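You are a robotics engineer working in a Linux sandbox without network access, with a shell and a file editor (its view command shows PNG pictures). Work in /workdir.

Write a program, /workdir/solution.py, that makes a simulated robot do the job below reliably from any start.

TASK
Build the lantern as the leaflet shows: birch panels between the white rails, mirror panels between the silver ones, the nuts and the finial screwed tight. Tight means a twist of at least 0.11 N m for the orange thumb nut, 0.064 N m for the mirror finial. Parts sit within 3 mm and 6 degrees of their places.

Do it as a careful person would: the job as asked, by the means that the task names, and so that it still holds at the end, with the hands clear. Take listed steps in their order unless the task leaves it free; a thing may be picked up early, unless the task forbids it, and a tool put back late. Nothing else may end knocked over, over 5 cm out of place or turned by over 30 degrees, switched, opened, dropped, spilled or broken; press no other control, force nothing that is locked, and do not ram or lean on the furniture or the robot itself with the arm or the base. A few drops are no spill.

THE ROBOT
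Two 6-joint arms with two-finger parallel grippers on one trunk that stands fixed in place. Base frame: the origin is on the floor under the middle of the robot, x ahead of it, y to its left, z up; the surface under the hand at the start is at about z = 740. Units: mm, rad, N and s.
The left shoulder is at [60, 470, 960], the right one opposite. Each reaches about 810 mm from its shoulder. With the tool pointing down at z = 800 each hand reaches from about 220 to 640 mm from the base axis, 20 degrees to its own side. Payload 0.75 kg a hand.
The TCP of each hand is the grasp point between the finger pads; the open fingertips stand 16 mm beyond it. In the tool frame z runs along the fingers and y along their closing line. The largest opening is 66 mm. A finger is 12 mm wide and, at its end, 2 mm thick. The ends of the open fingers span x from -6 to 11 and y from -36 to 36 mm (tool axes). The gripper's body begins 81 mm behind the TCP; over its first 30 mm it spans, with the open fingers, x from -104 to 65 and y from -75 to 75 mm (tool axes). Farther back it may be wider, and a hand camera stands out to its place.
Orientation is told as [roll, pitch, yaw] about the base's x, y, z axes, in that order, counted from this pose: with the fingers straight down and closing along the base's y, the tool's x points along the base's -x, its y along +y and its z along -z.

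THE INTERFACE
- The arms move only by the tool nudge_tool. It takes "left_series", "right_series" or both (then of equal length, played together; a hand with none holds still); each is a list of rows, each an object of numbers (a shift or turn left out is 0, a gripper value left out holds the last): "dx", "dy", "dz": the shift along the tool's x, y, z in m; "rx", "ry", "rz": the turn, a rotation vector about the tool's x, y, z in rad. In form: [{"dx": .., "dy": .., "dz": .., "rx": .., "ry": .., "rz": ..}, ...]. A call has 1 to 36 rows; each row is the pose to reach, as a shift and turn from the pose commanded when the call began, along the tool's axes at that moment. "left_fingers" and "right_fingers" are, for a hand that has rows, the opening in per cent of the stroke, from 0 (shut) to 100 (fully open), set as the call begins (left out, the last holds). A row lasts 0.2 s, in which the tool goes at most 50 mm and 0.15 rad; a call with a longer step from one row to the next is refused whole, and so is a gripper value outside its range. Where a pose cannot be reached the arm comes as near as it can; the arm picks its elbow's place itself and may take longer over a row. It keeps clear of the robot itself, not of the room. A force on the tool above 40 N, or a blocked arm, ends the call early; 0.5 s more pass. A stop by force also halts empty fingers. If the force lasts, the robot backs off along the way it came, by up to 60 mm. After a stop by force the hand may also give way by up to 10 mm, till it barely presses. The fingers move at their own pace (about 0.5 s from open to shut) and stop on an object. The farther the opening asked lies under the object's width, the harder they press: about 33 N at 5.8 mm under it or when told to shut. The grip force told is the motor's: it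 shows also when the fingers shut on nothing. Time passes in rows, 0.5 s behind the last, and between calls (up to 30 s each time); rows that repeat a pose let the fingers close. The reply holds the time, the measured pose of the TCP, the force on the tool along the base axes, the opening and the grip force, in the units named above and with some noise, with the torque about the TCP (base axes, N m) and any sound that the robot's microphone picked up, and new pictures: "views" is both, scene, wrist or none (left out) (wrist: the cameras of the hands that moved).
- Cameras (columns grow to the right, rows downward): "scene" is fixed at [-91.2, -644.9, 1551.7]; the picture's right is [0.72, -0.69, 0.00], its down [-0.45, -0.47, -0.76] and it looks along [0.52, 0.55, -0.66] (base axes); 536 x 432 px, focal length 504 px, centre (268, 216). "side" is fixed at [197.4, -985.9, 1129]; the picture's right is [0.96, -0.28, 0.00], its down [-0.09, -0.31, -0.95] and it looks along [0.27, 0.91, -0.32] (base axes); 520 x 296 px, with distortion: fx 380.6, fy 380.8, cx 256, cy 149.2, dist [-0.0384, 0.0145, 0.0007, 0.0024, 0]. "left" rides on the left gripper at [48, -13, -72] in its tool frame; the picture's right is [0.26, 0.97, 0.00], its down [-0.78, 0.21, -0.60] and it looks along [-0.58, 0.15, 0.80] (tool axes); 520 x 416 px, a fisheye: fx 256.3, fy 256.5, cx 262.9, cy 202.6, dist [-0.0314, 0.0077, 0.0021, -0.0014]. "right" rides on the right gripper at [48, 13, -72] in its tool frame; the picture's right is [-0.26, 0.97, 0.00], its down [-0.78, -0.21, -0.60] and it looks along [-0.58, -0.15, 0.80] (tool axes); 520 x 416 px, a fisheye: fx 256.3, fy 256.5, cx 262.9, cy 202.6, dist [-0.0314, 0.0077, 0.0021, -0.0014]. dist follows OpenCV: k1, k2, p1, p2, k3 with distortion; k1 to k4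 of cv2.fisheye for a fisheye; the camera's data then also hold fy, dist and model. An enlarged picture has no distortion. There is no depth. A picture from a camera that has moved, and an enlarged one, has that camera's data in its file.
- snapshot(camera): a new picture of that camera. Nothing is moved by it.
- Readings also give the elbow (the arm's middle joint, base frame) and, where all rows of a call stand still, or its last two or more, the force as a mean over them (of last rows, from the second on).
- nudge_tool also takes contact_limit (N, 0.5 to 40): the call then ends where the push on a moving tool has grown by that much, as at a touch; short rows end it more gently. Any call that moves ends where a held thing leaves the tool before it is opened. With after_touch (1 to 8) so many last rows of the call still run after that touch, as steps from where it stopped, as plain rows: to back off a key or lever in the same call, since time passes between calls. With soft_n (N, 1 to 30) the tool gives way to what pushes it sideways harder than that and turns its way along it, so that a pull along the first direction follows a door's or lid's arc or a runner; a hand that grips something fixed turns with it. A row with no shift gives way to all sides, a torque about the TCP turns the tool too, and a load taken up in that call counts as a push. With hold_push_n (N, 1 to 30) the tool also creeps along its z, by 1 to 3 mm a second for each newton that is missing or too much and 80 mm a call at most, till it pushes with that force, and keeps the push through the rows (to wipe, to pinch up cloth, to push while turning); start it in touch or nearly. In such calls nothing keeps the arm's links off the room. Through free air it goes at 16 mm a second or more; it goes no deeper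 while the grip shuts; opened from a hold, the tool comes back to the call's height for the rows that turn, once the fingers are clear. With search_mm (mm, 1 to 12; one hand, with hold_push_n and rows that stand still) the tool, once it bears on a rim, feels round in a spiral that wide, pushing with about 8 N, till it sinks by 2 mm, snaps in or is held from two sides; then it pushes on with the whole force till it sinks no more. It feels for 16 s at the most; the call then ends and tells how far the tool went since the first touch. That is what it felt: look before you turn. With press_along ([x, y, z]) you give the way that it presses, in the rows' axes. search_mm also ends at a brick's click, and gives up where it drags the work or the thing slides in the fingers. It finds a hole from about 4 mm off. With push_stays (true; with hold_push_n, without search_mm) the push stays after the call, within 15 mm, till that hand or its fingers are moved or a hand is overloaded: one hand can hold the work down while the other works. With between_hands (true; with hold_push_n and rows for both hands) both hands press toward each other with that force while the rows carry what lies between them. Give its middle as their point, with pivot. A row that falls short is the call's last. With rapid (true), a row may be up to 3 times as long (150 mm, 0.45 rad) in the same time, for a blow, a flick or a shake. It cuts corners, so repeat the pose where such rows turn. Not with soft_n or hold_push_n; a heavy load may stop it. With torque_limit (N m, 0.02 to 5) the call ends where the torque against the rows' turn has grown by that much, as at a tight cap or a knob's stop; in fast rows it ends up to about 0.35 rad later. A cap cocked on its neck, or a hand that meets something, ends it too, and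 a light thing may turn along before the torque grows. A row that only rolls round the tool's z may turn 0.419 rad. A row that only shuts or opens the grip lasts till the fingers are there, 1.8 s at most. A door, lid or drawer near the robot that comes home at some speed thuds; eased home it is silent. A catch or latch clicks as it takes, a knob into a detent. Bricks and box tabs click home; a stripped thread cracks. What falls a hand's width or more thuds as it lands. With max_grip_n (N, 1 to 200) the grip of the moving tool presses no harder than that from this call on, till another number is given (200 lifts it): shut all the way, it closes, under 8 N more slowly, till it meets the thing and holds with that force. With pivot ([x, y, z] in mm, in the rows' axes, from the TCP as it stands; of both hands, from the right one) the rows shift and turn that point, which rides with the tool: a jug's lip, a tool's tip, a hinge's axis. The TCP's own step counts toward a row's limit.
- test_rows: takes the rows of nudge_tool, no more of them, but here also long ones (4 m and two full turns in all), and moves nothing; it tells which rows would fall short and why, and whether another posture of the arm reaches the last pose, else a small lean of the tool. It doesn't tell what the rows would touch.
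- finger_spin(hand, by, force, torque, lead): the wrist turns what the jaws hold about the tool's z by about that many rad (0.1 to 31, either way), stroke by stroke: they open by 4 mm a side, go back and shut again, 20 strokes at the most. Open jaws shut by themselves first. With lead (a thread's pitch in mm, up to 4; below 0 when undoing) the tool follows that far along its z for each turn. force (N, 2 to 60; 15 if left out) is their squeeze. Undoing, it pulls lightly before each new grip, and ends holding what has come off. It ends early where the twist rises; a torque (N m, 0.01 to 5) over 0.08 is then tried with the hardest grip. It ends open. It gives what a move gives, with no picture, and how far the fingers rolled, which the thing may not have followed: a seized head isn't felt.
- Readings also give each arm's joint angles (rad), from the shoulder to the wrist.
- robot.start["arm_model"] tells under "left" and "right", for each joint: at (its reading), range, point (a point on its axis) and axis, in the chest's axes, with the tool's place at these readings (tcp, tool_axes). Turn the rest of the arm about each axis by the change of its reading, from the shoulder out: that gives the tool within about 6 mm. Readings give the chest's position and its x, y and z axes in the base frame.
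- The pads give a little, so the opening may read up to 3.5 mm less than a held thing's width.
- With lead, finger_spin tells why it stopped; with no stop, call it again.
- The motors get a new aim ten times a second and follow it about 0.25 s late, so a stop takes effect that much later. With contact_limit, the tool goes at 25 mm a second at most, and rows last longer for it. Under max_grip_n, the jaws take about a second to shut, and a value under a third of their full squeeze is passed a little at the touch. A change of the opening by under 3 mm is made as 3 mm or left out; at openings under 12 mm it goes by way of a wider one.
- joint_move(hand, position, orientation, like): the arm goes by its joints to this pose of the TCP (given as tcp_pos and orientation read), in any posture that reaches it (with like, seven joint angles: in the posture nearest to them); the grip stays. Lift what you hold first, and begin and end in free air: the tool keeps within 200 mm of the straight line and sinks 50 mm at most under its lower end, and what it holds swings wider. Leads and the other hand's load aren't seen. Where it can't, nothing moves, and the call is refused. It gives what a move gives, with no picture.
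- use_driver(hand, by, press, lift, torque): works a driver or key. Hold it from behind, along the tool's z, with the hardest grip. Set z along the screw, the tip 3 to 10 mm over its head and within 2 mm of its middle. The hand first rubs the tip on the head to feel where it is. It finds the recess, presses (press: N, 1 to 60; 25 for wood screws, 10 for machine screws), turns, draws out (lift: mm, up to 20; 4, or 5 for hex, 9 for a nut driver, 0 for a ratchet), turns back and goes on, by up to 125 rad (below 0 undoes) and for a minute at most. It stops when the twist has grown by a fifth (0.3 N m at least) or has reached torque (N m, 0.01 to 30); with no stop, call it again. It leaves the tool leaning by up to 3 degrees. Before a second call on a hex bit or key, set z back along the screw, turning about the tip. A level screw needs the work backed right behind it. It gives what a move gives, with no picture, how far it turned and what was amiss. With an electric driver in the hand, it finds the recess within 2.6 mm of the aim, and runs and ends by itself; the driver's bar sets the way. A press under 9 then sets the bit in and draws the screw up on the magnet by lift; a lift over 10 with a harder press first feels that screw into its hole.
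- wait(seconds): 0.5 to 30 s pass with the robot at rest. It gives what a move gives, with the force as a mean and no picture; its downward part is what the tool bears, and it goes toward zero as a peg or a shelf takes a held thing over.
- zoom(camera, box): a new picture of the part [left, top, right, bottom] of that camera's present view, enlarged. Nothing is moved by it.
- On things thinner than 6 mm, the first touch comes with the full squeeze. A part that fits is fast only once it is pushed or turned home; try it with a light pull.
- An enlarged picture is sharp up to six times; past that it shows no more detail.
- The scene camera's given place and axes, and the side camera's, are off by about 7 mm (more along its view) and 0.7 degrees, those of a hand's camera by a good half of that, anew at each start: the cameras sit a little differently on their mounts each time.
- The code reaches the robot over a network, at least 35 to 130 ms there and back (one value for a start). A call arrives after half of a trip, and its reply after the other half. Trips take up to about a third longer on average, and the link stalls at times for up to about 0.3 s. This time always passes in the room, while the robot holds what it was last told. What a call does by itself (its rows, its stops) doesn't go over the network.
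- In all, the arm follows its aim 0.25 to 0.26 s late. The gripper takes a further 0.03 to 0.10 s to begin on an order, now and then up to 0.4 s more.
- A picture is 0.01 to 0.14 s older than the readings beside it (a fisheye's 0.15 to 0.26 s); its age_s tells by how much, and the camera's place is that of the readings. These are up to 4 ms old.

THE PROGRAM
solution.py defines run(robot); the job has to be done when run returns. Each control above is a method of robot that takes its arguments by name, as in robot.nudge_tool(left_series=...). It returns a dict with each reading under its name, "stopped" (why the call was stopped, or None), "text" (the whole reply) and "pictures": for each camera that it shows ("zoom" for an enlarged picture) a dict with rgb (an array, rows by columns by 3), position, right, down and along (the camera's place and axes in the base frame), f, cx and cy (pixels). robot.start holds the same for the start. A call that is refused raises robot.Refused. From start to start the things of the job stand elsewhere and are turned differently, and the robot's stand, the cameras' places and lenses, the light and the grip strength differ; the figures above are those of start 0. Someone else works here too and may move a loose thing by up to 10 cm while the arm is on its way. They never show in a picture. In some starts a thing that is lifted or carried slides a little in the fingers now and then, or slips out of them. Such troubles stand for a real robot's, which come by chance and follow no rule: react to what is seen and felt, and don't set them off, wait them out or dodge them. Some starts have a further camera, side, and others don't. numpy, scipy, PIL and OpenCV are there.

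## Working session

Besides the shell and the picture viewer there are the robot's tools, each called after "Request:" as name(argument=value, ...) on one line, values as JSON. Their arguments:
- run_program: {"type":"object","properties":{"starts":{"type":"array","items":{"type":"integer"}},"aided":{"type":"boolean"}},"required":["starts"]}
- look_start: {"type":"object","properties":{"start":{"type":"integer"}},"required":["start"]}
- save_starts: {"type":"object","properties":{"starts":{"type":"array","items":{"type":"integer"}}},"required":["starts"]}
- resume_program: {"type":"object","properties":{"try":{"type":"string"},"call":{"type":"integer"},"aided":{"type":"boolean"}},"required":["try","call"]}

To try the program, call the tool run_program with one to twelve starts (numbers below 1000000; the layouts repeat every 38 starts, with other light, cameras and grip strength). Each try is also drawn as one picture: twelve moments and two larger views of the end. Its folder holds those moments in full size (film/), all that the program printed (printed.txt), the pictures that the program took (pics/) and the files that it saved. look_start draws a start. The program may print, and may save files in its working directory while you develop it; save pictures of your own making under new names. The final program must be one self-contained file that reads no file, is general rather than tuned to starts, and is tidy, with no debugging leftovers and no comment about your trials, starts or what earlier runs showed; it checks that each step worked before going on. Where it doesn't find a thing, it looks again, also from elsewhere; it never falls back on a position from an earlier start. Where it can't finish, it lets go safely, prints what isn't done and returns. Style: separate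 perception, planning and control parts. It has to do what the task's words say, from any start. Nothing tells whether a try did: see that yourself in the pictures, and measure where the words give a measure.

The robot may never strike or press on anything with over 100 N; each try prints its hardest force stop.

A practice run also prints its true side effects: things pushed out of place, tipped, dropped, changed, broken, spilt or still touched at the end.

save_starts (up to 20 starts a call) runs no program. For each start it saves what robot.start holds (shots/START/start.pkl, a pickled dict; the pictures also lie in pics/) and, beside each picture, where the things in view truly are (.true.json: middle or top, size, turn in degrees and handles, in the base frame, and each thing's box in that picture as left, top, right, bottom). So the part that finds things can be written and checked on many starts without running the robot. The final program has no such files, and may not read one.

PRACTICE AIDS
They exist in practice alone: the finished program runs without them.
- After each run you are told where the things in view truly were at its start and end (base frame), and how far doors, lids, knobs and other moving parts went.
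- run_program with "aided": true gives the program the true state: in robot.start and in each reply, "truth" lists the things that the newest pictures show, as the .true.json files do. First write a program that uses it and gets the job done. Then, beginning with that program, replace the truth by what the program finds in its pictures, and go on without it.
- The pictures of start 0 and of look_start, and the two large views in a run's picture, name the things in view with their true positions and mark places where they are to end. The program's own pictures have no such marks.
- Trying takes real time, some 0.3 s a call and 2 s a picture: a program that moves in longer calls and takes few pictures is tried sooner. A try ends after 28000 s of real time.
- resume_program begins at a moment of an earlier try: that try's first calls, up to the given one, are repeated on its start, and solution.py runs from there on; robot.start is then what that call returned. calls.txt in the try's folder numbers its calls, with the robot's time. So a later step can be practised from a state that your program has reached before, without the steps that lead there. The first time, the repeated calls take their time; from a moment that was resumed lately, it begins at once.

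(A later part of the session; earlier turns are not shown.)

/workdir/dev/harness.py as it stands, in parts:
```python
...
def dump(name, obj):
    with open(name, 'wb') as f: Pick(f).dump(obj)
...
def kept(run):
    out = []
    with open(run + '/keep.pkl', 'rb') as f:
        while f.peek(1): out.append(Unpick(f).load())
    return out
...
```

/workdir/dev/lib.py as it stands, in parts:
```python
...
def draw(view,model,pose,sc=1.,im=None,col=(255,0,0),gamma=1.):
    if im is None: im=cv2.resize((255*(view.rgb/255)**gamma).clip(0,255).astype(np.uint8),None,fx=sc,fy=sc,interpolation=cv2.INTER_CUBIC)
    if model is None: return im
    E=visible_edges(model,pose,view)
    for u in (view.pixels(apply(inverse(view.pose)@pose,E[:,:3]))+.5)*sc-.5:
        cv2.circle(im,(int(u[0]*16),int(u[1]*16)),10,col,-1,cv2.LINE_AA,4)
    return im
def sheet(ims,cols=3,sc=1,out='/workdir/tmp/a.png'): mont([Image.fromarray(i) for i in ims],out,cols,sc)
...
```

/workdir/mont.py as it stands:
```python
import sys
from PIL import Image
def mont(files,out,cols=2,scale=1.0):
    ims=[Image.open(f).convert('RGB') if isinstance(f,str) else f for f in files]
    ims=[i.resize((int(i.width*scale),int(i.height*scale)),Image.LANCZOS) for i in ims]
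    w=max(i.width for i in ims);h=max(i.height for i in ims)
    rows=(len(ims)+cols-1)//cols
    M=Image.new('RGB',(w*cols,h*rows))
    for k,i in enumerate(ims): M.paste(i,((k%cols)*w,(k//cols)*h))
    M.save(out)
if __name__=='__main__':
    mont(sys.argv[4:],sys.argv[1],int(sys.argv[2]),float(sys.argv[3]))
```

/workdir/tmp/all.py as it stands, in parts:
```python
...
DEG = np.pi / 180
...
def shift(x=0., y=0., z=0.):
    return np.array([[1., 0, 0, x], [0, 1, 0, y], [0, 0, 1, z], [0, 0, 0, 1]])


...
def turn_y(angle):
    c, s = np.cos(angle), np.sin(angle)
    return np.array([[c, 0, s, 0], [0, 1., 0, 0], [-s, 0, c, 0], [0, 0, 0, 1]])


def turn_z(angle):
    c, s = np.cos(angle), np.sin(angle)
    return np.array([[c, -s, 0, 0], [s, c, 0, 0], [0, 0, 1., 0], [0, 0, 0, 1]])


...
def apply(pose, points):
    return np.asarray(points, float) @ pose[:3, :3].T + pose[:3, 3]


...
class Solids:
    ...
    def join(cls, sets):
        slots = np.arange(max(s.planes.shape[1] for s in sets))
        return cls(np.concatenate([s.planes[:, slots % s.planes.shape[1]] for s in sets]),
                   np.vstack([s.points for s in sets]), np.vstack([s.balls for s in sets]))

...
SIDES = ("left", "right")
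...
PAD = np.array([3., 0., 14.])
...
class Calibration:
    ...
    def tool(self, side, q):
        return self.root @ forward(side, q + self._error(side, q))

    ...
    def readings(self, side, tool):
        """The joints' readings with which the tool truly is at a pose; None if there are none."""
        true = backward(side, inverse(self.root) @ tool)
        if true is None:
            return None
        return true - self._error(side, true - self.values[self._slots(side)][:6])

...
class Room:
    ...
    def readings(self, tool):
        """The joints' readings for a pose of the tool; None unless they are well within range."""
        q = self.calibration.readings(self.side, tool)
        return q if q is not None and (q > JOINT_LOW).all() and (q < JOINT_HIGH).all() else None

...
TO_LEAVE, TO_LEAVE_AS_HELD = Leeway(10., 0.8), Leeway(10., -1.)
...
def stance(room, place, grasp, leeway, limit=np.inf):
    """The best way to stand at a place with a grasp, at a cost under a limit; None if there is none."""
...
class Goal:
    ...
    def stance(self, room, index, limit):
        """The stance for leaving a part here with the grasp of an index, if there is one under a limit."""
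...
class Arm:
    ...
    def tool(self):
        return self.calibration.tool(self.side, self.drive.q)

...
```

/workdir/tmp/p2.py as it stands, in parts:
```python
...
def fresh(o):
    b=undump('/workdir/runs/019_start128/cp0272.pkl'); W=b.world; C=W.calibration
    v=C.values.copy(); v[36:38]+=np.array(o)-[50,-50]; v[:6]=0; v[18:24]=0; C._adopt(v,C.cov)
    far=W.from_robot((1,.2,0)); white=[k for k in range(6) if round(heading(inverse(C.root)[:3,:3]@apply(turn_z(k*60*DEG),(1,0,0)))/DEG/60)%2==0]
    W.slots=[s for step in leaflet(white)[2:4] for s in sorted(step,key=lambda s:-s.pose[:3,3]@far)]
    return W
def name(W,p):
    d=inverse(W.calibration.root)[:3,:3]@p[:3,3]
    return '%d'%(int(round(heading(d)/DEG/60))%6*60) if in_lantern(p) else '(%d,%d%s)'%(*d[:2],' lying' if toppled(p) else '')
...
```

```bash
cd /workdir && cat src/b_robot.py | head -120; grep -n "^def \|^class \|    def " src/a_geometry.py; cat tmp/p8.py; cat tmp/p2.py; cat tmp/p7.py
```

```text
# ======================================================================
# Models: the robot
# ======================================================================

SIDES = ("left", "right")
SIGN = {"left": -1., "right": 1.}
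SHOULDER = {side: np.array([60., -470 * SIGN[side], 960]) for side in SIDES}
ELBOW_OFFSET, LINK, HAND = 59.55, 300., 199.8
JOINT_LOW = np.array([-2.9, -1.7, 0.4, -2.9, 0.25, -2.9])
JOINT_HIGH = np.array([2.9, 1.23, 2.8, 2.9, 2.1, 2.9])
LEVERS = np.array([650., 650, 500, 230, 230, 110])
TOOL_DOWN = np.diag([-1., 1., -1., 1.])
STROKE, FULL_GRIP = 66., 200.
FINGERTIP = 18.5
PAD = np.array([3., 0., 14.])


def lean(azimuth, tilt, roll=0.):
    """The tool's orientation with the fingers tilted from straight down toward an azimuth."""
    return turn_z(azimuth) @ turn_y(-tilt) @ TOOL_DOWN @ turn_z(roll)


def chain(side, q):
    """The joints' axes, a point on each, and the pose of the tool."""
    sign = SIGN[side]
    steps = (turn_z(sign * q[0]), turn_y(q[1]), shift(ELBOW_OFFSET, 0, LINK) @ turn_y(q[2]),
             shift(z=LINK) @ turn_z(sign * q[3]), turn_y(q[4]), turn_z(sign * q[5]))
    pose, axes, points = shift(*SHOULDER[side]), [], []
    for step, column in zip(steps, (2, 1, 1, 2, 1, 2)):
        pose = pose @ step
        axes.append(pose[:3, column] * (sign if column == 2 else 1))
        points.append(pose[:3, 3])
    return np.array(axes), np.array(points), pose @ shift(z=HAND)


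def forward(side, q):
    return chain(side, q)[2]


def jacobian(side, q):
    """The tool's twist, in its own axes, for a turn of each joint."""
    axes, points, tool = chain(side, q)
    return np.r_[(np.cross(axes, tool[:3, 3] - points) @ tool[:3, :3]).T, (axes @ tool[:3, :3]).T]


def backward(side, tool):
    """The joint angles for a pose of the tool, elbow up; None out of reach."""
    wrist = tool[:3, 3] - HAND * tool[:3, 2] - SHOULDER[side]
    upper, kink = np.hypot(ELBOW_OFFSET, LINK), np.arctan2(ELBOW_OFFSET, LINK)
    cosine = (wrist @ wrist - upper ** 2 - LINK ** 2) / (2 * upper * LINK)
    if abs(cosine) > 1:
        return None
    bend, waist = np.arccos(cosine), heading(wrist)
    shoulder = (np.arctan2(np.hypot(*wrist[:2]), wrist[2]) - kink
                - np.arctan2(LINK * np.sin(bend), upper + LINK * cosine))
    rest = (turn_z(waist) @ turn_y(shoulder + bend + kink)).T @ tool
    sign = SIGN[side]
    return np.array([sign * waist, shoulder, bend + kink, sign * heading(rest[:2, 2]),
                     np.arccos(np.clip(rest[2, 2], -1, 1)), sign * np.arctan2(rest[2, 1], -rest[2, 0])])


def weight_torques(side, q):
    """The torque (N m) that the arm's own weight puts on each joint."""
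    axes, points, tool = chain(side, q)
    elbow, wrist = points[2], points[3]
    masses = np.array([0, 0.8, 0.35, 0.4, 0.15, 0.55])
    centres = np.array([points[0], (points[0] + elbow) / 2, elbow + (wrist - elbow) / 3,
                        elbow + (wrist - elbow) * 5 / 6, apply(tool, [0, 0, -147]), apply(tool, [-10, 0, -95])])
    beyond = np.cumsum(masses[::-1])[::-1, None]
    moments = np.cumsum((masses[:, None] * centres)[::-1], axis=0)[::-1] - beyond * points
    return 9.81e-3 * (moments[:, 0] * axes[:, 1] - moments[:, 1] * axes[:, 0])


def camera_mount(side):
    """Where a hand's camera is meant to sit in the tool's axes."""
    sign = SIGN[side]
    mount = shift(48.5, 13 * sign, -72)
    mount[:3, :3] = [[-.2549 * sign, -.776, -.5771], [.967, -.2038 * sign, -.153 * sign], [0, -.597, .8022]]
    u, _, v = np.linalg.svd(mount[:3, :3])
    mount[:3, :3] = u @ v
    return mount


FINGER_HULLS = [np.vstack([box((-2, 8), (0, 2), (FINGERTIP,)), box((-23.5, 20.5), (5.5, 28), (-43,))]),
                np.vstack([box((-24, 20), (2, 28), (-81, -41)), box((30,), (2, 28), (-64, -52))])]
PALM_HULLS = {side: [box((-35, 30), (-75, 75), (-110, -81)),
                     box((30, 66), (13 * SIGN[side] - 13, 13 * SIGN[side] + 13), (-102, -76)),
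                     box((-112, -30), (-25, 25), (-147, -98)),
                     box((-35, 35), (-45, 45), (-235, -110))] for side in SIDES}
FINGER = Solids.of(FINGER_HULLS)
PALM = {side: Solids.of(PALM_HULLS[side]) for side in SIDES}
FINGER_SKIN = np.vstack([surface(hull, 10.) for hull in FINGER_HULLS])
PALM_SKIN = {side: np.vstack([surface(hull, 14.) for hull in PALM_HULLS[side]]) for side in SIDES}
# The front of the robot's body, with the room that the robot keeps round it.
BODY_SKIN = surface(box((100, 178), (-420, 420), (770, 836)), 16.)


def fingers(opening):
    one = FINGER.at(shift(y=opening / 2))
    return Solids.join([one, one.at(np.diag([1., -1, 1, 1]))])


def hand_solids(side, opening):
    return Solids.join([fingers(opening), PALM[side]])


def hand_skin(side, opening):
    one = FINGER_SKIN + [0, opening / 2, 0]
    return np.vstack([one, one * [1, -1, 1], PALM_SKIN[side]])
24:def shift(x=0., y=0., z=0.):
28:def turn_x(angle):
33:def turn_y(angle):
38:def turn_z(angle):
43:def from_twist(twist):
49:def to_twist(pose):
59:def inverse(pose):
66:def adjoint(pose):
74:def carry(pose, cov):
80:def spread(shifts, turns):
85:def apply(pose, points):
89:def blend(start, end, share):
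93:def gap(a, b):
99:def heading(vector):
103:def levelled(pose, height=None):
108:def at_height(pose, height):
112:def corners(count, radius, z, start=0.):
117:def prism(count, radius, low, high, start=0.):
121:def box(xs, ys, zs):
125:def surface(hull, step=5.):
136:class Solids:
139:    def __init__(self, planes, points, balls):
143:    def of(cls, hulls):
144:        def body(hull):
152:    def join(cls, sets):
157:    def at(self, pose):
161:    def grown(self, margin):
164:    def distance(self, points):
169:    def hide(self, eye, points):
exec(open('/workdir/dev/lib.py').read())
def explain(arm,q,opening):
    room=arm.room(); cal=arm.calibration
    for name,qq in(('start',arm.drive.goal),('end',q)):
        path=room.climb(qq,opening,arm.load)
        print(name,qq,'tool',cal.tool(arm.side,qq)[:3,3],[round(float(room.clearance(cal.tool(arm.side,p),opening,arm.load)),1) for p in path])
    t=time.time(); print('route',room.route(arm.drive.goal,q,opening,arm.load) is not None,time.time()-t)
b=undump('/workdir/runs/020_start132/cp0414.pkl'); arm=b.arms['left']; st=b.todo[0]
place,put=plan_put(b.world,'left',arm.load,[st]+refuges(b.world,st.kind)); print(place is st,put.cost)
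explain(arm,arm.readings(arm.holding(way_in(place,put)[0])),arm.drive.opening)
b=undump('/workdir/runs/020_start132/cp1174.pkl'); m=plan_next(b.world,b.located(b.todo[0])); arm=b.arms[m.take.side]
print(m.thing.pose[:3,3],m.take.cost,np.arccos(-m.take.tool[2,2])/DEG)
explain(arm,arm.readings(shift(z=50)@m.take.tool),STROKE)
exec(open('/workdir/dev/lib.py').read())
def fresh(o):
    b=undump('/workdir/runs/019_start128/cp0272.pkl'); W=b.world; C=W.calibration
    v=C.values.copy(); v[36:38]+=np.array(o)-[50,-50]; v[:6]=0; v[18:24]=0; C._adopt(v,C.cov)
    far=W.from_robot((1,.2,0)); white=[k for k in range(6) if round(heading(inverse(C.root)[:3,:3]@apply(turn_z(k*60*DEG),(1,0,0)))/DEG/60)%2==0]
    W.slots=[s for step in leaflet(white)[2:4] for s in sorted(step,key=lambda s:-s.pose[:3,3]@far)]
    return W
def name(W,p):
    d=inverse(W.calibration.root)[:3,:3]@p[:3,3]
    return '%d'%(int(round(heading(d)/DEG/60))%6*60) if in_lantern(p) else '(%d,%d%s)'%(*d[:2],' lying' if toppled(p) else '')
def play(W,seat):
    out=[];t0=time.time()
    for _ in range(5):
        try: m=plan_next(W,seat)
        except Trouble: out.append('FAIL'); break
        out.append('%s%d>%s[%.1f]'%(m.take.side[0],round(np.arccos(-m.put.tool[2,2])/DEG),name(W,m.place.pose),m.cost))
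        m.thing.pose=m.place.pose
        if m.place is seat: m.thing.placed=True; break
    return ' '.join(out)+' %.0fs |'%(time.time()-t0)
if __name__=='__main__' and len(sys.argv)>1:
  for o in eval(sys.argv[1]):
    W=fresh(o); print(o,*[play(W,s) for s in W.slots],flush=True)
exec(open('/workdir/dev/lib.py').read())
def load(p):
    b=undump('/workdir/runs/'+p); return b
b=load('020_start129/cp0086.pkl')
m=plan_next(b.world,b.todo[0]); g=m.take.grasp
print(m.cost,apply(g.tool,PAD),np.arccos(-g.tool[2,2])/DEG,apply(g.tool,FINGER.points)[:,2].min(),apply(inverse(b.calibration.root),m.thing.pose[:3,3]))
print(PAD,FINGER.points)
```

```bash
cd /workdir && cp -r src src_v4b && cat > tmp/p9.py <<'EOF'
exec(open('/workdir/tmp/p2.py').read().split("if __name__")[0])
for o in eval(sys.argv[1]):
    W=fresh(o); s=W.slots
    for seat_ in (s[0],s[3]):
        out=[]
        for rise,inward,yaw in ((0,0,0),(3,0,0),(6,0,0),(5,1.5,0),(6,3,0),(7,4,0),(7,5,0),(7,6,0),(5,1.5,1),(6,3,1),(7,4,1),(7,5,1),(6,3,2),(7,4,3)):
            sl=[(shift(z=rise)@turn_z(y*DEG)@turn_y(-inward*DEG),0.) for y in {yaw,-yaw}]
            pl=seat_._replace(slacks=sl); best=None
            for side in SIDES:
                room=W.room(side)
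                for g in seat_.kind.grasps:
                    st=stance(room,pl,g,TO_LEAVE,(best[0] if best else 40)-g.cost)
                    if st: best=(st.cost+g.cost,side,room.readings(st.tool),g)
            out.append('%s:%s'%((rise,inward,yaw),'-' if best is None else '%s %.1f q%.3f e%.2f z%d t%d'%(best[1][0],best[0],best[2][1],best[2][2],apply(best[3].tool,PAD)[2],round(np.arccos(-best[3].tool[2,2])/DEG))))
            if best and best[0]<6: break
        print(o,name(W,seat_.pose),' | '.join(out),flush=True)
EOF
export OMP_NUM_THREADS=1; nproc; (python3 tmp/p9.py "[(100,0),(100,50)]" > tmp/o1.txt &  python3 tmp/p9.py "[(100,-50),(100,100)]" > tmp/o2.txt; wait); cat tmp/o1.txt tmp/o2.txt; cat tmp/layouts.json | head -c 600
```

```text
1
(100, 0) 0 (0, 0, 0):- | (3, 0, 0):- | (6, 0, 0):r 17.3 q1.230 e0.49 z94 t65 | (5, 1.5, 0):l 15.4 q1.218 e0.52 z94 t65 | (6, 3, 0):l 11.7 q1.207 e0.49 z93 t60 | (7, 4, 0):l 10.5 q1.175 e0.55 z93 t60 | (7, 5, 0):l 9.4 q1.210 e0.50 z89 t60 | (7, 6, 0):l 8.2 q1.181 e0.56 z89 t60 | (5, 1.5, 1):l 12.6 q1.203 e0.50 z94 t60 | (6, 3, 1):l 10.7 q1.178 e0.55 z93 t60 | (7, 4, 1):l 9.7 q1.204 e0.57 z89 t65 | (7, 5, 1):l 8.2 q1.184 e0.55 z89 t60 | (6, 3, 2):l 10.1 q1.179 e0.50 z93 t55 | (7, 4, 3):l 7.7 q1.192 e0.48 z89 t55
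(100, 0) 60 (0, 0, 0):l 3.0 q0.922 e0.85 z82 t30
(100, 50) 0 (0, 0, 0):l 9.6 q1.195 e0.55 z89 t60 | (3, 0, 0):l 7.3 q1.160 e0.56 z89 t55 | (6, 0, 0):l 6.9 q1.156 e0.56 z89 t55 | (5, 1.5, 0):l 6.0 q1.141 e0.54 z89 t50
(100, 50) 60 (0, 0, 0):l 1.9 q0.778 e1.13 z82 t30
(100, -50) 0 (0, 0, 0):r 6.8 q1.153 e0.53 z89 t50 | (3, 0, 0):r 6.6 q1.128 e0.62 z89 t55 | (6, 0, 0):r 5.8 q1.154 e0.53 z82 t50
(100, -50) 60 (0, 0, 0):l 4.7 q0.917 e0.95 z89 t45
(100, 100) 0 (0, 0, 0):l 5.0 q1.089 e0.60 z82 t40
(100, 100) 60 (0, 0, 0):l 1.0 q0.784 e1.09 z75 t20
{"0": [[0, 0], {"battery candle": [[299.0, -51.0, 45.0]], "silver post": [[315.0, 135.0, -90.0], [315.0, 215.0, -90.0], [315.0, 295.0, -90.0], [375.0, 175.0, -90.0], [375.0, 255.0, -90.0], [375.0, 335.0, -90.0]], "birch panel": [[470.0, 145.0, -90.0], [470.0, 235.0, -90.0], [470.0, 325.0, -90.0]], "mirror panel": [[555.0, 185.0, -90.0], [555.0, 275.0, -90.0], [555.0, 365.0, -90.0]], "top frame": [[461.0, -408.0, 102.0]], "lantern roof": [[504.0, -227.0, -132.0]], "orange thumb nut": [[315.0, -255.0, -90.0]]}], "1": [[0, -50], {"battery candle": [[574.0, -39.0, -161.0]], "silver post": [[315.0,
```

```bash
cd /workdir && grep -n "PECK\|PLAN\|TROUBLE\|lower" runs/020_start132/log.txt | sed -n 1,140p | cut -c1-170 | awk 'NR>28' | head -90
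```

```text
252: 278  433.0 PECK post (0, 0) [ 0.19  0.82 -4.24] [-0.12  1.41  0.34]
253: 279  434.9 lower 32.62 [ 0.23 -0.3  18.15] [ 0.11  0.09 -0.37] [9.5, -10.2, -1.6]
254: 280  436.6 lower 12.80 [ 0.34 -0.09 -0.74] [ 0.17  0.12 -0.02] [-3.1, 3.0, 4.8]
259: 287  443.1 PLAN post left 1.90 40.00 True [-56.4   32.56  15.8 ] 0.00
280: 310  482.2 PECK post (0, 0) [ 0.2   1.07 -3.8 ] [0.   0.8  0.19]
281: 311  484.1 lower 94.29 [ 0.05 -0.71 79.72] [0.02 0.   0.1 ] [0.2, -1.1, 3.1]
282: 312  486.1 lower 67.52 [ 0.26 -0.46 53.83] [ 0.01 -0.19  0.03] [1.5, -1.4, 2.8]
283: 313  488.0 lower 41.63 [ 0.6  -0.29 27.97] [ 0.02 -0.18  0.12] [1.1, -2.1, 2.1]
284: 314  489.8 lower 12.80 [-0.51 -0.77 -0.33] [-0.01 -0.25  0.  ] [0.0, -0.6, 3.3]
289: 321  496.0 PLAN birch panel left 16.80 60.08 True [ 28.2  -48.84  15.8 ] 0.00
313: 348  536.2 PECK birch panel (0, 0) [ 0.23 -1.04  1.31] [-0.75 -0.24 -0.27]
325: 360  547.5 PECK birch panel (0, 0) [-0.27 -0.29  0.7 ] [-1.37  1.67 -0.68]
333: 367  553.9 PECK birch panel (-1.5, 0) [0.85 0.77 1.12] [-0.67 -0.73  0.23]
342: 375  561.2 PECK birch panel (1.3, 0) [-0.41 -1.23  1.37] [-0.57  0.02 -0.39]
352: 384  569.8 PECK birch panel (-0.7, 1.3) [ 2.28 -0.84  2.56] [-0.93 -0.09  0.3 ]
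364: 395  579.6 PECK birch panel (-0.7, -1.3) [-1.16  0.68  2.19] [-0.87  0.84 -0.17]
370: 401  585.3 PECK birch panel (0.7, 1.3) [ 1.61 -1.11  2.13] [-0.04 -0.64  0.5 ]
377: 407  591.0 PECK birch panel (0.7, -1.3) [-1.61  0.06  2.59] [-0.38 -0.29 -0.2 ]
381: 410  592.7 TROUBLE the birch panel doesn't go into its place
384: 415  601.6 TROUBLE no free way for the left arm
400: 435  628.9 PECK birch panel (0, 0) [ 0.4   0.95 -0.56] [-0.55  1.15 -1.31]
407: 441  635.0 PECK birch panel (0, 0) [-0.01 -0.44  0.43] [-0.27  0.39 -0.14]
414: 447  640.5 PECK birch panel (-1.5, 0) [0.18 1.32 1.45] [-0.64 -0.74  0.14]
426: 459  651.4 PECK birch panel (1.3, 0) [ 0.81 -2.24  1.8 ] [-0.93  0.52  0.24]
437: 469  660.3 PECK birch panel (-0.7, 1.3) [1.62 0.22 2.54] [-0.56  0.92 -0.22]
449: 482  672.2 PECK birch panel (-0.7, -1.3) [-0.91  1.69  2.45] [-0.49  0.05 -0.34]
461: 494  683.3 PECK birch panel (0.7, 1.3) [ 1.55 -0.44  1.94] [-0.68  0.68  0.3 ]
470: 502  691.2 PECK birch panel (0.7, -1.3) [-0.24 -0.74  0.57] [-0.29 -0.31 -0.23]
474: 505  692.9 TROUBLE the birch panel doesn't go into its place
477: 510  702.6 TROUBLE no free way for the left arm
493: 528  724.8 PECK birch panel (0, 0) [ 0.11 -0.37  1.66] [-0.95 -0.15  0.25]
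505: 540  736.6 PECK birch panel (0, 0) [0.93 1.16 0.76] [-1.95 -0.77 -0.46]
511: 545  741.4 PECK birch panel (-1.5, 0) [0.17 1.26 1.29] [-0.7  -0.84 -0.81]
523: 558  753.9 PECK birch panel (1.3, 0) [ 1.8  -2.19  1.44] [-0.87  1.69 -0.79]
529: 565  760.7 PECK birch panel (-0.7, 1.3) [ 1.87 -0.27  0.09] [ 0.1  -0.03  0.03]
540: 576  771.6 PECK birch panel (-0.7, -1.3) [ 0.03 -1.29 -0.58] [ 0.67  0.   -0.36]
552: 589  784.3 PECK birch panel (0.7, 1.3) [1.63 1.02 1.01] [ 1.39  4.88 -0.18]
564: 602  796.5 PECK birch panel (0.7, -1.3) [-0.57  3.8   2.34] [-0.07  3.51  0.71]
568: 606  800.1 TROUBLE the birch panel doesn't go into its place
583: 624  821.2 PECK birch panel (0, 0) [1.36 0.8  0.48] [0.55 3.73 0.95]
595: 637  833.4 PECK birch panel (0, 0) [2.18 2.78 2.02] [-0.44  3.92  1.  ]
607: 650  845.8 PECK birch panel (-1.5, 0) [-1.13  4.34  1.65] [0.04 3.44 1.19]
619: 663  858.2 PECK birch panel (1.3, 0) [ 1.37 -1.38  1.28] [0.32 3.41 0.87]
631: 675  869.5 PECK birch panel (-0.7, 1.3) [2.25 1.91 1.23] [0.68 3.69 0.88]
639: 684  878.2 PECK birch panel (-0.7, -1.3) [ 2.19  1.17 -1.29] [0.5  2.4  0.58]
649: 694  888.0 PECK birch panel (0.7, 1.3) [ 1.63 -1.1  -1.54] [0.94 3.31 0.47]
650: 695  889.3 lower 22.80 [2.48 2.09 0.23] [-0.24  0.83 -0.04] [-13.6, 7.7, 1.1]
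655: 702  897.2 PLAN birch panel left 10.80 40.00 False [-56.4   0.   15.8] 0.00
681: 731  943.1 PECK birch panel (0, 0) [0.03 0.98 1.95] [-1.42  0.63  2.93]
693: 744  954.9 PECK birch panel (0, 0) [-1.14  0.91  1.01] [-1.12  0.56  2.11]
705: 758  967.9 PECK birch panel (-1.5, 0) [ 2.13  2.95 -3.37] [-0.14  0.57  2.58]
706: 759  969.3 lower 12.80 [ 1.4  -1.53  3.33] [-0.71  0.3   0.48] [-3.4, 5.1, 3.1]
710: 763  972.2 lower 12.80 [ 0.69  3.02 -1.  ] [0.11 0.28 0.68] [-8.9, 11.6, 0.7]
715: 770  978.1 PLAN birch panel right 5.35 40.00 True [28.2  48.84 15.8 ] 0.00
744: 804 1057.4 PECK birch panel (0, 0) [-1.8   0.75 -6.14] [-1.16  0.33 -0.39]
745: 805 1058.7 lower 12.80 [ 1.21 -0.37 -0.84] [ 0.03  0.02 -0.13] [3.7, 3.8, 6.7]
750: 812 1064.6 PLAN birch panel left 4.61 40.00 True [-56.4   0.   15.8] 0.00
771: 835 1100.0 PECK birch panel (0, 0) [ 0.48  2.36 -2.39] [ 0.23 -0.09  0.96]
772: 836 1101.3 lower 12.80 [ 0.12 -2.41  0.52] [-0.75  0.23  0.07] [3.5, -5.2, 4.2]
777: 843 1107.3 PLAN mirror panel left 3.81 30.00 True [56.4  0.  15.8] 0.00
793: 862 1137.3 PECK mirror panel (0, 0) [-0.21  0.26 -1.76] [ 0.73 -0.05 -0.13]
794: 863 1138.7 lower 12.80 [-0.42 -0.54 -0.59] [ 0.1  -0.03 -0.1 ] [12.0, -12.0, -3.1]
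799: 870 1144.6 PLAN mirror panel left 8.70 30.00 False [-28.2   48.84  15.8 ] 0.00
816: 889 1184.2 PECK mirror panel (0, 0) [ 0.62 -0.25 -3.23] [-0.94 -0.67  0.17]
817: 890 1185.5 lower 12.80 [-0.42 -0.62 -1.1 ] [-0.09 -0.05 -0.11] [13.7, -12.0, -1.1]
822: 897 1192.3 PLAN mirror panel right 4.01 30.00 True [-28.2  -48.84  15.8 ] 0.00
845: 923 1236.3 PECK mirror panel (0, 0) [-0.03  0.54 -4.17] [ 1.09 -0.32 -0.24]
846: 924 1237.6 lower 12.80 [ 1.56 -0.41 -0.05] [-0.06 -0.23 -0.16] [9.6, 9.3, -0.5]
851: 931 1243.4 PLAN mirror panel left 4.90 40.00 True [-28.2   48.84  15.8 ] 0.00
860: 941 1262.1 TROUBLE the left arm was stopped: stopped in row 6 (left hand): the force on the tool passed its limit at 40 N (the readings are from after the stop); the
875: 960 1289.1 PECK mirror panel (0, 0) [ 2.73  1.6  -6.81] [-1.04  0.11 -0.88]
876: 961 1290.4 lower 12.80 [-0.21 -1.1  -1.52] [ 0.21 -0.23  0.13] [4.1, -2.4, 5.9]
881: 968 1296.5 PLAN frame right 1.03 30.00 True [  0.    0.  110.6] 0.00
902: 991 1334.4 PECK frame (0, 0) [ 0.22 -0.68  0.53] [-1.4  -0.24  1.27]
914:1004 1347.1 PECK frame (0, 0) [-0.55 -0.03 -9.64] [-1.78  0.07  0.72]
915:1005 1348.5 lower 107.60 [ 0.25 -0.08 -0.47] [ 0.17 -0.5   0.36] [7.5, 8.0, 3.2]
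920:1012 1354.3 PLAN nut right 4.53 40.00 True [ -0.   -65.13 119.1 ] 70.00
947:1043 1398.8 PECK nut (0, 0) [-0.43 -1.25  0.31] [-0.09  0.97  0.69]
1027:1123 1609.6 PLAN nut right 5.31 45.00 True [ 56.4   32.56 119.1 ] 60.00
1049:1150 1652.5 PECK nut (0, 0) [ 0.96  0.06 -0.27] [-0.02  0.43  1.54]
1054:1154 1662.7 TROUBLE the right arm was stopped: stopped in row 11 (right hand): the held thing left the tool; the commanded pose is now the measured one
1059:1161 1668.7 TROUBLE the nut has come off its thread
1074:1174 1685.9 PLAN nut left 3.15 30.00 True [ 56.4   32.56 119.1 ] 100.00
1076:1175 1700.1 TROUBLE no free way for the left arm
```

```bash
cd /workdir && export OMP_NUM_THREADS=1 && python3 tmp/p8.py; sed -n 1045,1080p runs/020_start132/log.txt | cut -c1-220; sed -n 851,862p runs/020_start132/log.txt | cut -c1-250
```

```text
True 11.222496005773904
start [ 0.53  1.13  0.45  0.96  1.03 -1.29] tool [ 31.97 -37.1  178.94] [0.5]
end [ 0.54  0.99  0.56  0.95  1.03 -1.26] tool [ 25.06 -24.63 230.24] [9.0, 22.1]
route False 1.0163636207580566
[102.66  22.06   0.  ] 0.47771746687865124 29.99999999999999
start [ 0.73  0.82  0.78 -0.01  1.22  0.06] tool [ 50.39  48.67 172.79] [29.6]
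end [ 0.52  0.96  0.9   0.46  0.95 -0.99] tool [105.78  25.16  72.02] [9.4, 7.8, 5.0, 2.2, 0.9, 11.8, 24.8, 30.0]
route False 2.2926206588745117
1145 1647.7 aim right [ 1.4  -0.    0.11] -0.58
1146 1648.5 aim right [0.5  0.   0.23] 5.16
1147 1649.5 aim right [ 0.41  0.   -0.  ] 7.14
1148 1650.3 aim right [0.17 0.   0.12] 4.44
1150 1652.5 PECK nut (0, 0) [ 0.96  0.06 -0.27] [-0.02  0.43  1.54]
1152 1656.8 PULL 0.38
1153 1659.5 TEXT nudge_tool None heard: thud
1153 1659.5 back [-0.95  0.45 -7.88]
1154 1662.7 TEXT nudge_tool stopped in row 11 (right hand): the held thing left the tool; the commanded pose is now the measured one stopped in row 11 (right hand): the held thing left the tool; the commanded pose is now
1154 1662.7 TROUBLE the right arm was stopped: stopped in row 11 (right hand): the held thing left the tool; the commanded pose is now the measured one
1158 1667.8 travel right 1 14.82 False
1160 1668.7 anchor left 0.55 505 [-0.07  0.65 -0.52  0.05  0.   -2.18]
1161 1668.7 anchor right 0.64 431 [-0.28  1.34 -1.02  0.1   0.06 -0.16]
1161 1668.7 placed nut 0.45 107 [-0.38 -1.06  6.85  1.83 -0.39  0.  ] [0.43 0.24 0.19]
1161 1668.7 TROUBLE the nut has come off its thread
1166 1676.7 travel right 3 6.05 True
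1167 1679.8 travel left 3 10.31 True
1168 1679.8 anchor left 0.67 414 [ 0.56 -0.47 -0.06 -0.02 -0.02  0.02]
1169 1682.0 travel left 3 7.22 True
1170 1682.0 anchor left 0.66 594 [ 0.24  0.04 -0.36  0.03 -0.04 -0.05]
1171 1683.9 travel left 3 11.04 True
1172 1683.9 anchor left 0.60 602 [ 0.24  0.11 -0.5   0.04 -0.05 -0.05]
1173 1685.9 travel left 3 11.61 True
1174 1685.9 anchor left 0.60 623 [ 0.01  0.22 -0.35  0.02 -0.04 -0.07]
1174 1685.9 cand nut 1.18 0.49 0.63 0.48 201 [102.  24.  13.] 30.66 False
1174 1685.9 cand nut 0.97 0.25 0.57 0.48 206 [143.  51.  11.] 90.00 True
1174 1685.9 found nut 0.12 [102.66  22.06   0.  ] 1.00 1 19.46
1174 1685.9 missing {}
1174 1685.9 CHECKPOINT nut cpu 156.64 wall 7031.54
1174 1685.9 PLAN nut left 3.15 30.00 True [ 56.4   32.56 119.1 ] 100.00
1175 1700.1 travel right 1 11.63 True
1175 1700.1 TROUBLE no free way for the left arm
1175 1700.1 Traceback (most recent call last):
  File "solution.py", line 2796, in run
    try: main(robot)
         ~~~~^^^^^^^
 931 1243.4 PLAN mirror panel left 4.90 40.00 True [-28.2   48.84  15.8 ] 0.00
 932 1252.1 travel left 7 26.68 True
 933 1252.1 seen mirror panel 0.88 0.64 88 [ 1.11  1.86  0.15 -0.01  0.07  0.48]
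 935 1255.1 aim left [-0.51  0.   -2.14] 12.55
 936 1256.0 aim left [-0.85  0.    0.68] 13.66
 937 1256.8 aim left [-0.8   0.    0.42] 8.13
 938 1257.7 aim left [-0.33  0.    0.55] 8.45
 940 1260.1 gripped 4.60 [0.41 0.39 1.37 0.8  0.22 0.1 ] 30.40
 941 1262.1 TEXT nudge_tool stopped in row 6 (left hand): the force on the tool passed its limit at 40 N (the readings are from after the stop); the commanded pose is now the measured one stopped in row 6 (left hand): the force on the tool passed its
 941 1262.1 TROUBLE the left arm was stopped: stopped in row 6 (left hand): the force on the tool passed its limit at 40 N (the readings are from after the stop); the commanded pose is now the measured one
 945 1266.6 CHECKPOINT mirror panel cpu 134.72 wall 4146.64
 946 1269.4 travel right 3 15.05 True
```

```bash
cd /workdir && cat tmp/v4.py; for r in 383 769; do grep -n "DROPPED\|seen nut\|TROUBLE\|HOPELESS\|found nut\|cand nut" runs/020_start$r/log.txt | cut -c1-170 | tail -32; done; ls runs/020_start383 | head -30
```

```text
exec(open('/workdir/dev/lib.py').read())
ims=[]
for spec in sys.argv[1:]:
  run,tags,lo,hi=spec.split(':'); 
  for e in kept('/workdir/runs/'+run):
    if e['tag'] in tags.split(',') and int(lo)<=e['call']<=int(hi):
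        for v in e['views']:
            sc=300/v.rgb.shape[1]
            im=draw(v,e['kind'],e['guess'],sc,col=(0,255,255),gamma=.7); im=draw(v,e['kind'],e['pose'],sc,im=im)
            cv2.putText(im,'%s %d %s %s'%(run[9:],e['call'],e['tag'],v.side),(3,12),0,.45,(255,255,0)); ims.append(im)
sheet(ims[:15],5)
694: 783 1265.9 cand nut 0.76 0.19 0.49 0.35 203 [-83. -30. 108.] 90.00 True
695: 783 1265.9 cand nut 0.97 0.19 0.68 0.58 193 [-80.  10.  11.] 55.61 True
696: 783 1265.9 found nut 0.34 [-215.73   -9.4     0.  ] 1.00 1 64.46
697: 783 1265.9 found nut 0.00 [-215.49   -9.57    5.27] 1.00 0 -5.27
703: 786 1281.2 seen nut 0.37 0.25 67 [-1.41 -1.05 -0.14 -0.02 -0.03 -2.01]
704: 786 1281.2 TROUBLE the nut isn't where it was
714: 799 1298.8 cand nut 1.50 0.53 0.62 0.36 202 [-216.   -9.   10.] 0.00 True
715: 799 1298.8 cand nut 1.18 0.35 0.61 0.48 180 [-264. -102.   32.] 31.97 True
716: 799 1298.8 cand nut 1.09 0.30 0.70 0.63 57 [-127.  -89.   40.] 0.00 True
717: 799 1298.8 cand nut 0.77 0.21 0.45 0.36 185 [-76. -12.  16.] 19.93 True
718: 799 1298.8 cand nut 0.88 0.20 0.56 0.50 194 [-57.  59.  19.] 73.78 True
719: 799 1298.8 cand nut 0.72 0.20 0.42 0.35 207 [-59.  51.  40.] 90.00 True
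720: 799 1298.8 cand nut 0.85 0.19 0.62 0.42 194 [-81.  10.  12.] 55.22 True
721: 799 1298.8 found nut 0.32 [-215.55   -9.36    0.  ] 1.00 1 64.28
722: 799 1298.8 found nut 0.20 [-215.64   -9.21    0.  ] 1.00 0 -0.19
728: 802 1314.8 seen nut 0.33 0.21 67 [-2.01 -0.49 -0.16 -0.03 -0.02  0.85]
729: 802 1314.8 TROUBLE the nut isn't where it was
739: 815 1332.4 cand nut 1.50 0.52 0.63 0.39 203 [-215.   -9.   10.] nan True
740: 815 1332.4 cand nut 1.12 0.34 0.59 0.42 164 [-264. -104.   31.] 26.45 True
741: 815 1332.4 cand nut 1.10 0.28 0.68 0.58 117 [-128.  -89.   43.] 0.00 True
742: 815 1332.4 cand nut 0.76 0.20 0.45 0.37 188 [-76. -11.  16.] 21.11 True
743: 815 1332.4 cand nut 0.83 0.20 0.58 0.40 194 [-57.  59.  19.] 71.65 True
744: 815 1332.4 cand nut 0.78 0.19 0.46 0.41 205 [-82.  10.  22.] 0.00 True
745: 815 1332.4 cand nut 0.72 0.19 0.44 0.34 207 [-57.  54.  41.] 90.00 True
746: 815 1332.4 found nut 0.32 [-215.37   -9.25    0.  ] 1.00 1 64.13
747: 815 1332.4 found nut 0.20 [-215.4    -9.13    0.  ] 1.00 0 -0.18
753: 818 1348.4 seen nut 0.31 0.21 67 [-1.43 -0.95  0.19  0.01 -0.03  2.04]
754: 818 1348.4 TROUBLE the nut isn't where it was
755: 818 1348.4 HOPELESS the nut isn't where it was
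763: 827 1361.5 DROPPED roof [-62.91 -64.66 170.32] 6 10
765: 829 1363.5 TROUBLE the roof slipped out of the fingers
864: 926 1562.0 HOPELESS no roof is to be found
926: 916 1752.5 found nut 0.28 [-186.82 -120.01    0.  ] 1.00 0 -0.14
931: 918 1762.5 seen nut 0.40 0.37 67 [-4.67  0.48 -0.17 -0.03  0.03 -0.09]
932: 918 1762.5 TROUBLE the nut isn't where it was
941: 930 1776.5 cand nut 1.55 0.49 0.66 0.56 202 [-187. -121.   10.] 0.00 True
942: 930 1776.5 cand nut 1.20 0.40 0.71 0.51 48 [-105. -138.   39.] 0.00 True
943: 930 1776.5 cand nut 0.84 0.20 0.53 0.44 207 [-68. -13.  29.] 90.00 True
944: 930 1776.5 found nut 0.34 [-186.53 -120.43    0.  ] 1.00 1 18.52
945: 930 1776.5 found nut 0.25 [-186.6  -120.54    0.  ] 1.00 0 -0.13
950: 932 1791.8 seen nut 0.38 0.22 68 [-1.26  0.63 -0.11 -0.    0.01 -1.22]
951: 932 1791.8 TROUBLE the nut isn't where it was
960: 944 1805.9 cand nut 1.57 0.48 0.72 0.57 203 [-186. -120.   10.] nan True
961: 944 1805.9 found nut 0.38 [-186.34 -120.43    0.  ] 1.00 1 18.41
962: 944 1805.9 found nut 0.27 [-186.42 -120.49    0.  ] 1.00 0 -0.13
967: 946 1821.1 seen nut 0.38 0.22 68 [-1.2   0.57 -0.12 -0.    0.02  0.38]
968: 946 1821.1 TROUBLE the nut isn't where it was
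977: 958 1834.8 cand nut 1.56 0.49 0.68 0.56 203 [-186. -120.   10.] 0.00 True
978: 958 1834.8 cand nut 1.24 0.40 0.74 0.56 46 [-105. -138.   39.] 0.00 True
979: 958 1834.8 found nut 0.35 [-186.15 -120.38    0.  ] 1.00 1 18.25
980: 958 1834.8 found nut 0.26 [-186.19 -120.46    0.  ] 1.00 0 -0.09
985: 960 1846.9 seen nut 0.37 0.22 68 [-1.73  0.2  -0.15 -0.03  0.03  0.08]
986: 960 1846.9 TROUBLE the nut isn't where it was
995: 972 1860.8 cand nut 1.56 0.49 0.71 0.55 203 [-186. -121.   10.] 0.00 True
996: 972 1860.8 cand nut 0.79 0.21 0.49 0.37 191 [-66.  -9.  23.] 90.00 True
997: 972 1860.8 cand nut 0.73 0.19 0.50 0.33 162 [-65.   8.  25.] 44.85 True
998: 972 1860.8 found nut 0.36 [-186.16 -120.55    0.  ] 1.00 1 18.28
999: 972 1860.8 found nut 0.26 [-186.09 -120.64    0.  ] 1.00 0 -0.11
1004: 974 1878.2 seen nut 0.39 0.22 67 [-1.41  0.71 -0.14  0.    0.02  1.41]
1005: 974 1878.2 TROUBLE the nut isn't where it was
1006: 974 1878.2 HOPELESS the nut isn't where it was
1011: 976 1881.4 TROUBLE the roof has moved
1020: 990 1900.9 DROPPED roof [-104.58 -138.17  106.74] 2 11
1022: 992 1902.9 TROUBLE the roof slipped out of the fingers
calls.pkl
calls.txt
cp0000.pkl
cp0067.pkl
cp0096.pkl
cp0136.pkl
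cp0163.pkl
cp0191.pkl
cp0219.pkl
cp0253.pkl
cp0282.pkl
cp0310.pkl
cp0343.pkl
cp0377.pkl
cp0408.pkl
cp0436.pkl
cp0463.pkl
cp0487.pkl
cp0515.pkl
cp0547.pkl
cp0569.pkl
cp0646.pkl
cp0716.pkl
cp0741.pkl
cp0767.pkl
cp0783.pkl
cp0799.pkl
cp0815.pkl
cp0818.pkl
cp0849.pkl
```

```bash
cd /workdir && cat > tmp/n1.py <<'EOF'
exec(open('/workdir/dev/lib.py').read())
E=[]
for run in ('020_start383','020_start769'):
    for e in kept('/workdir/runs/'+run):
        if e['tag']=='seen' and e['kind'].name=='nut': e['run']=run; E.append(e)
dump('/workdir/tmp/nutseen.pkl',E)
ims=[]
for e in E:
    v=e['views'][0]; sc=260/v.rgb.shape[1]
    im=draw(v,None,None,sc,gamma=.8); cv2.putText(im,'%s %d'%(e['run'][9:],e['call']),(3,12),0,.45,(255,255,0)); ims.append(im)
print(len(ims)); sheet(ims[:18],6)
EOF
OMP_NUM_THREADS=1 python3 tmp/n1.py
```

```text
24
```

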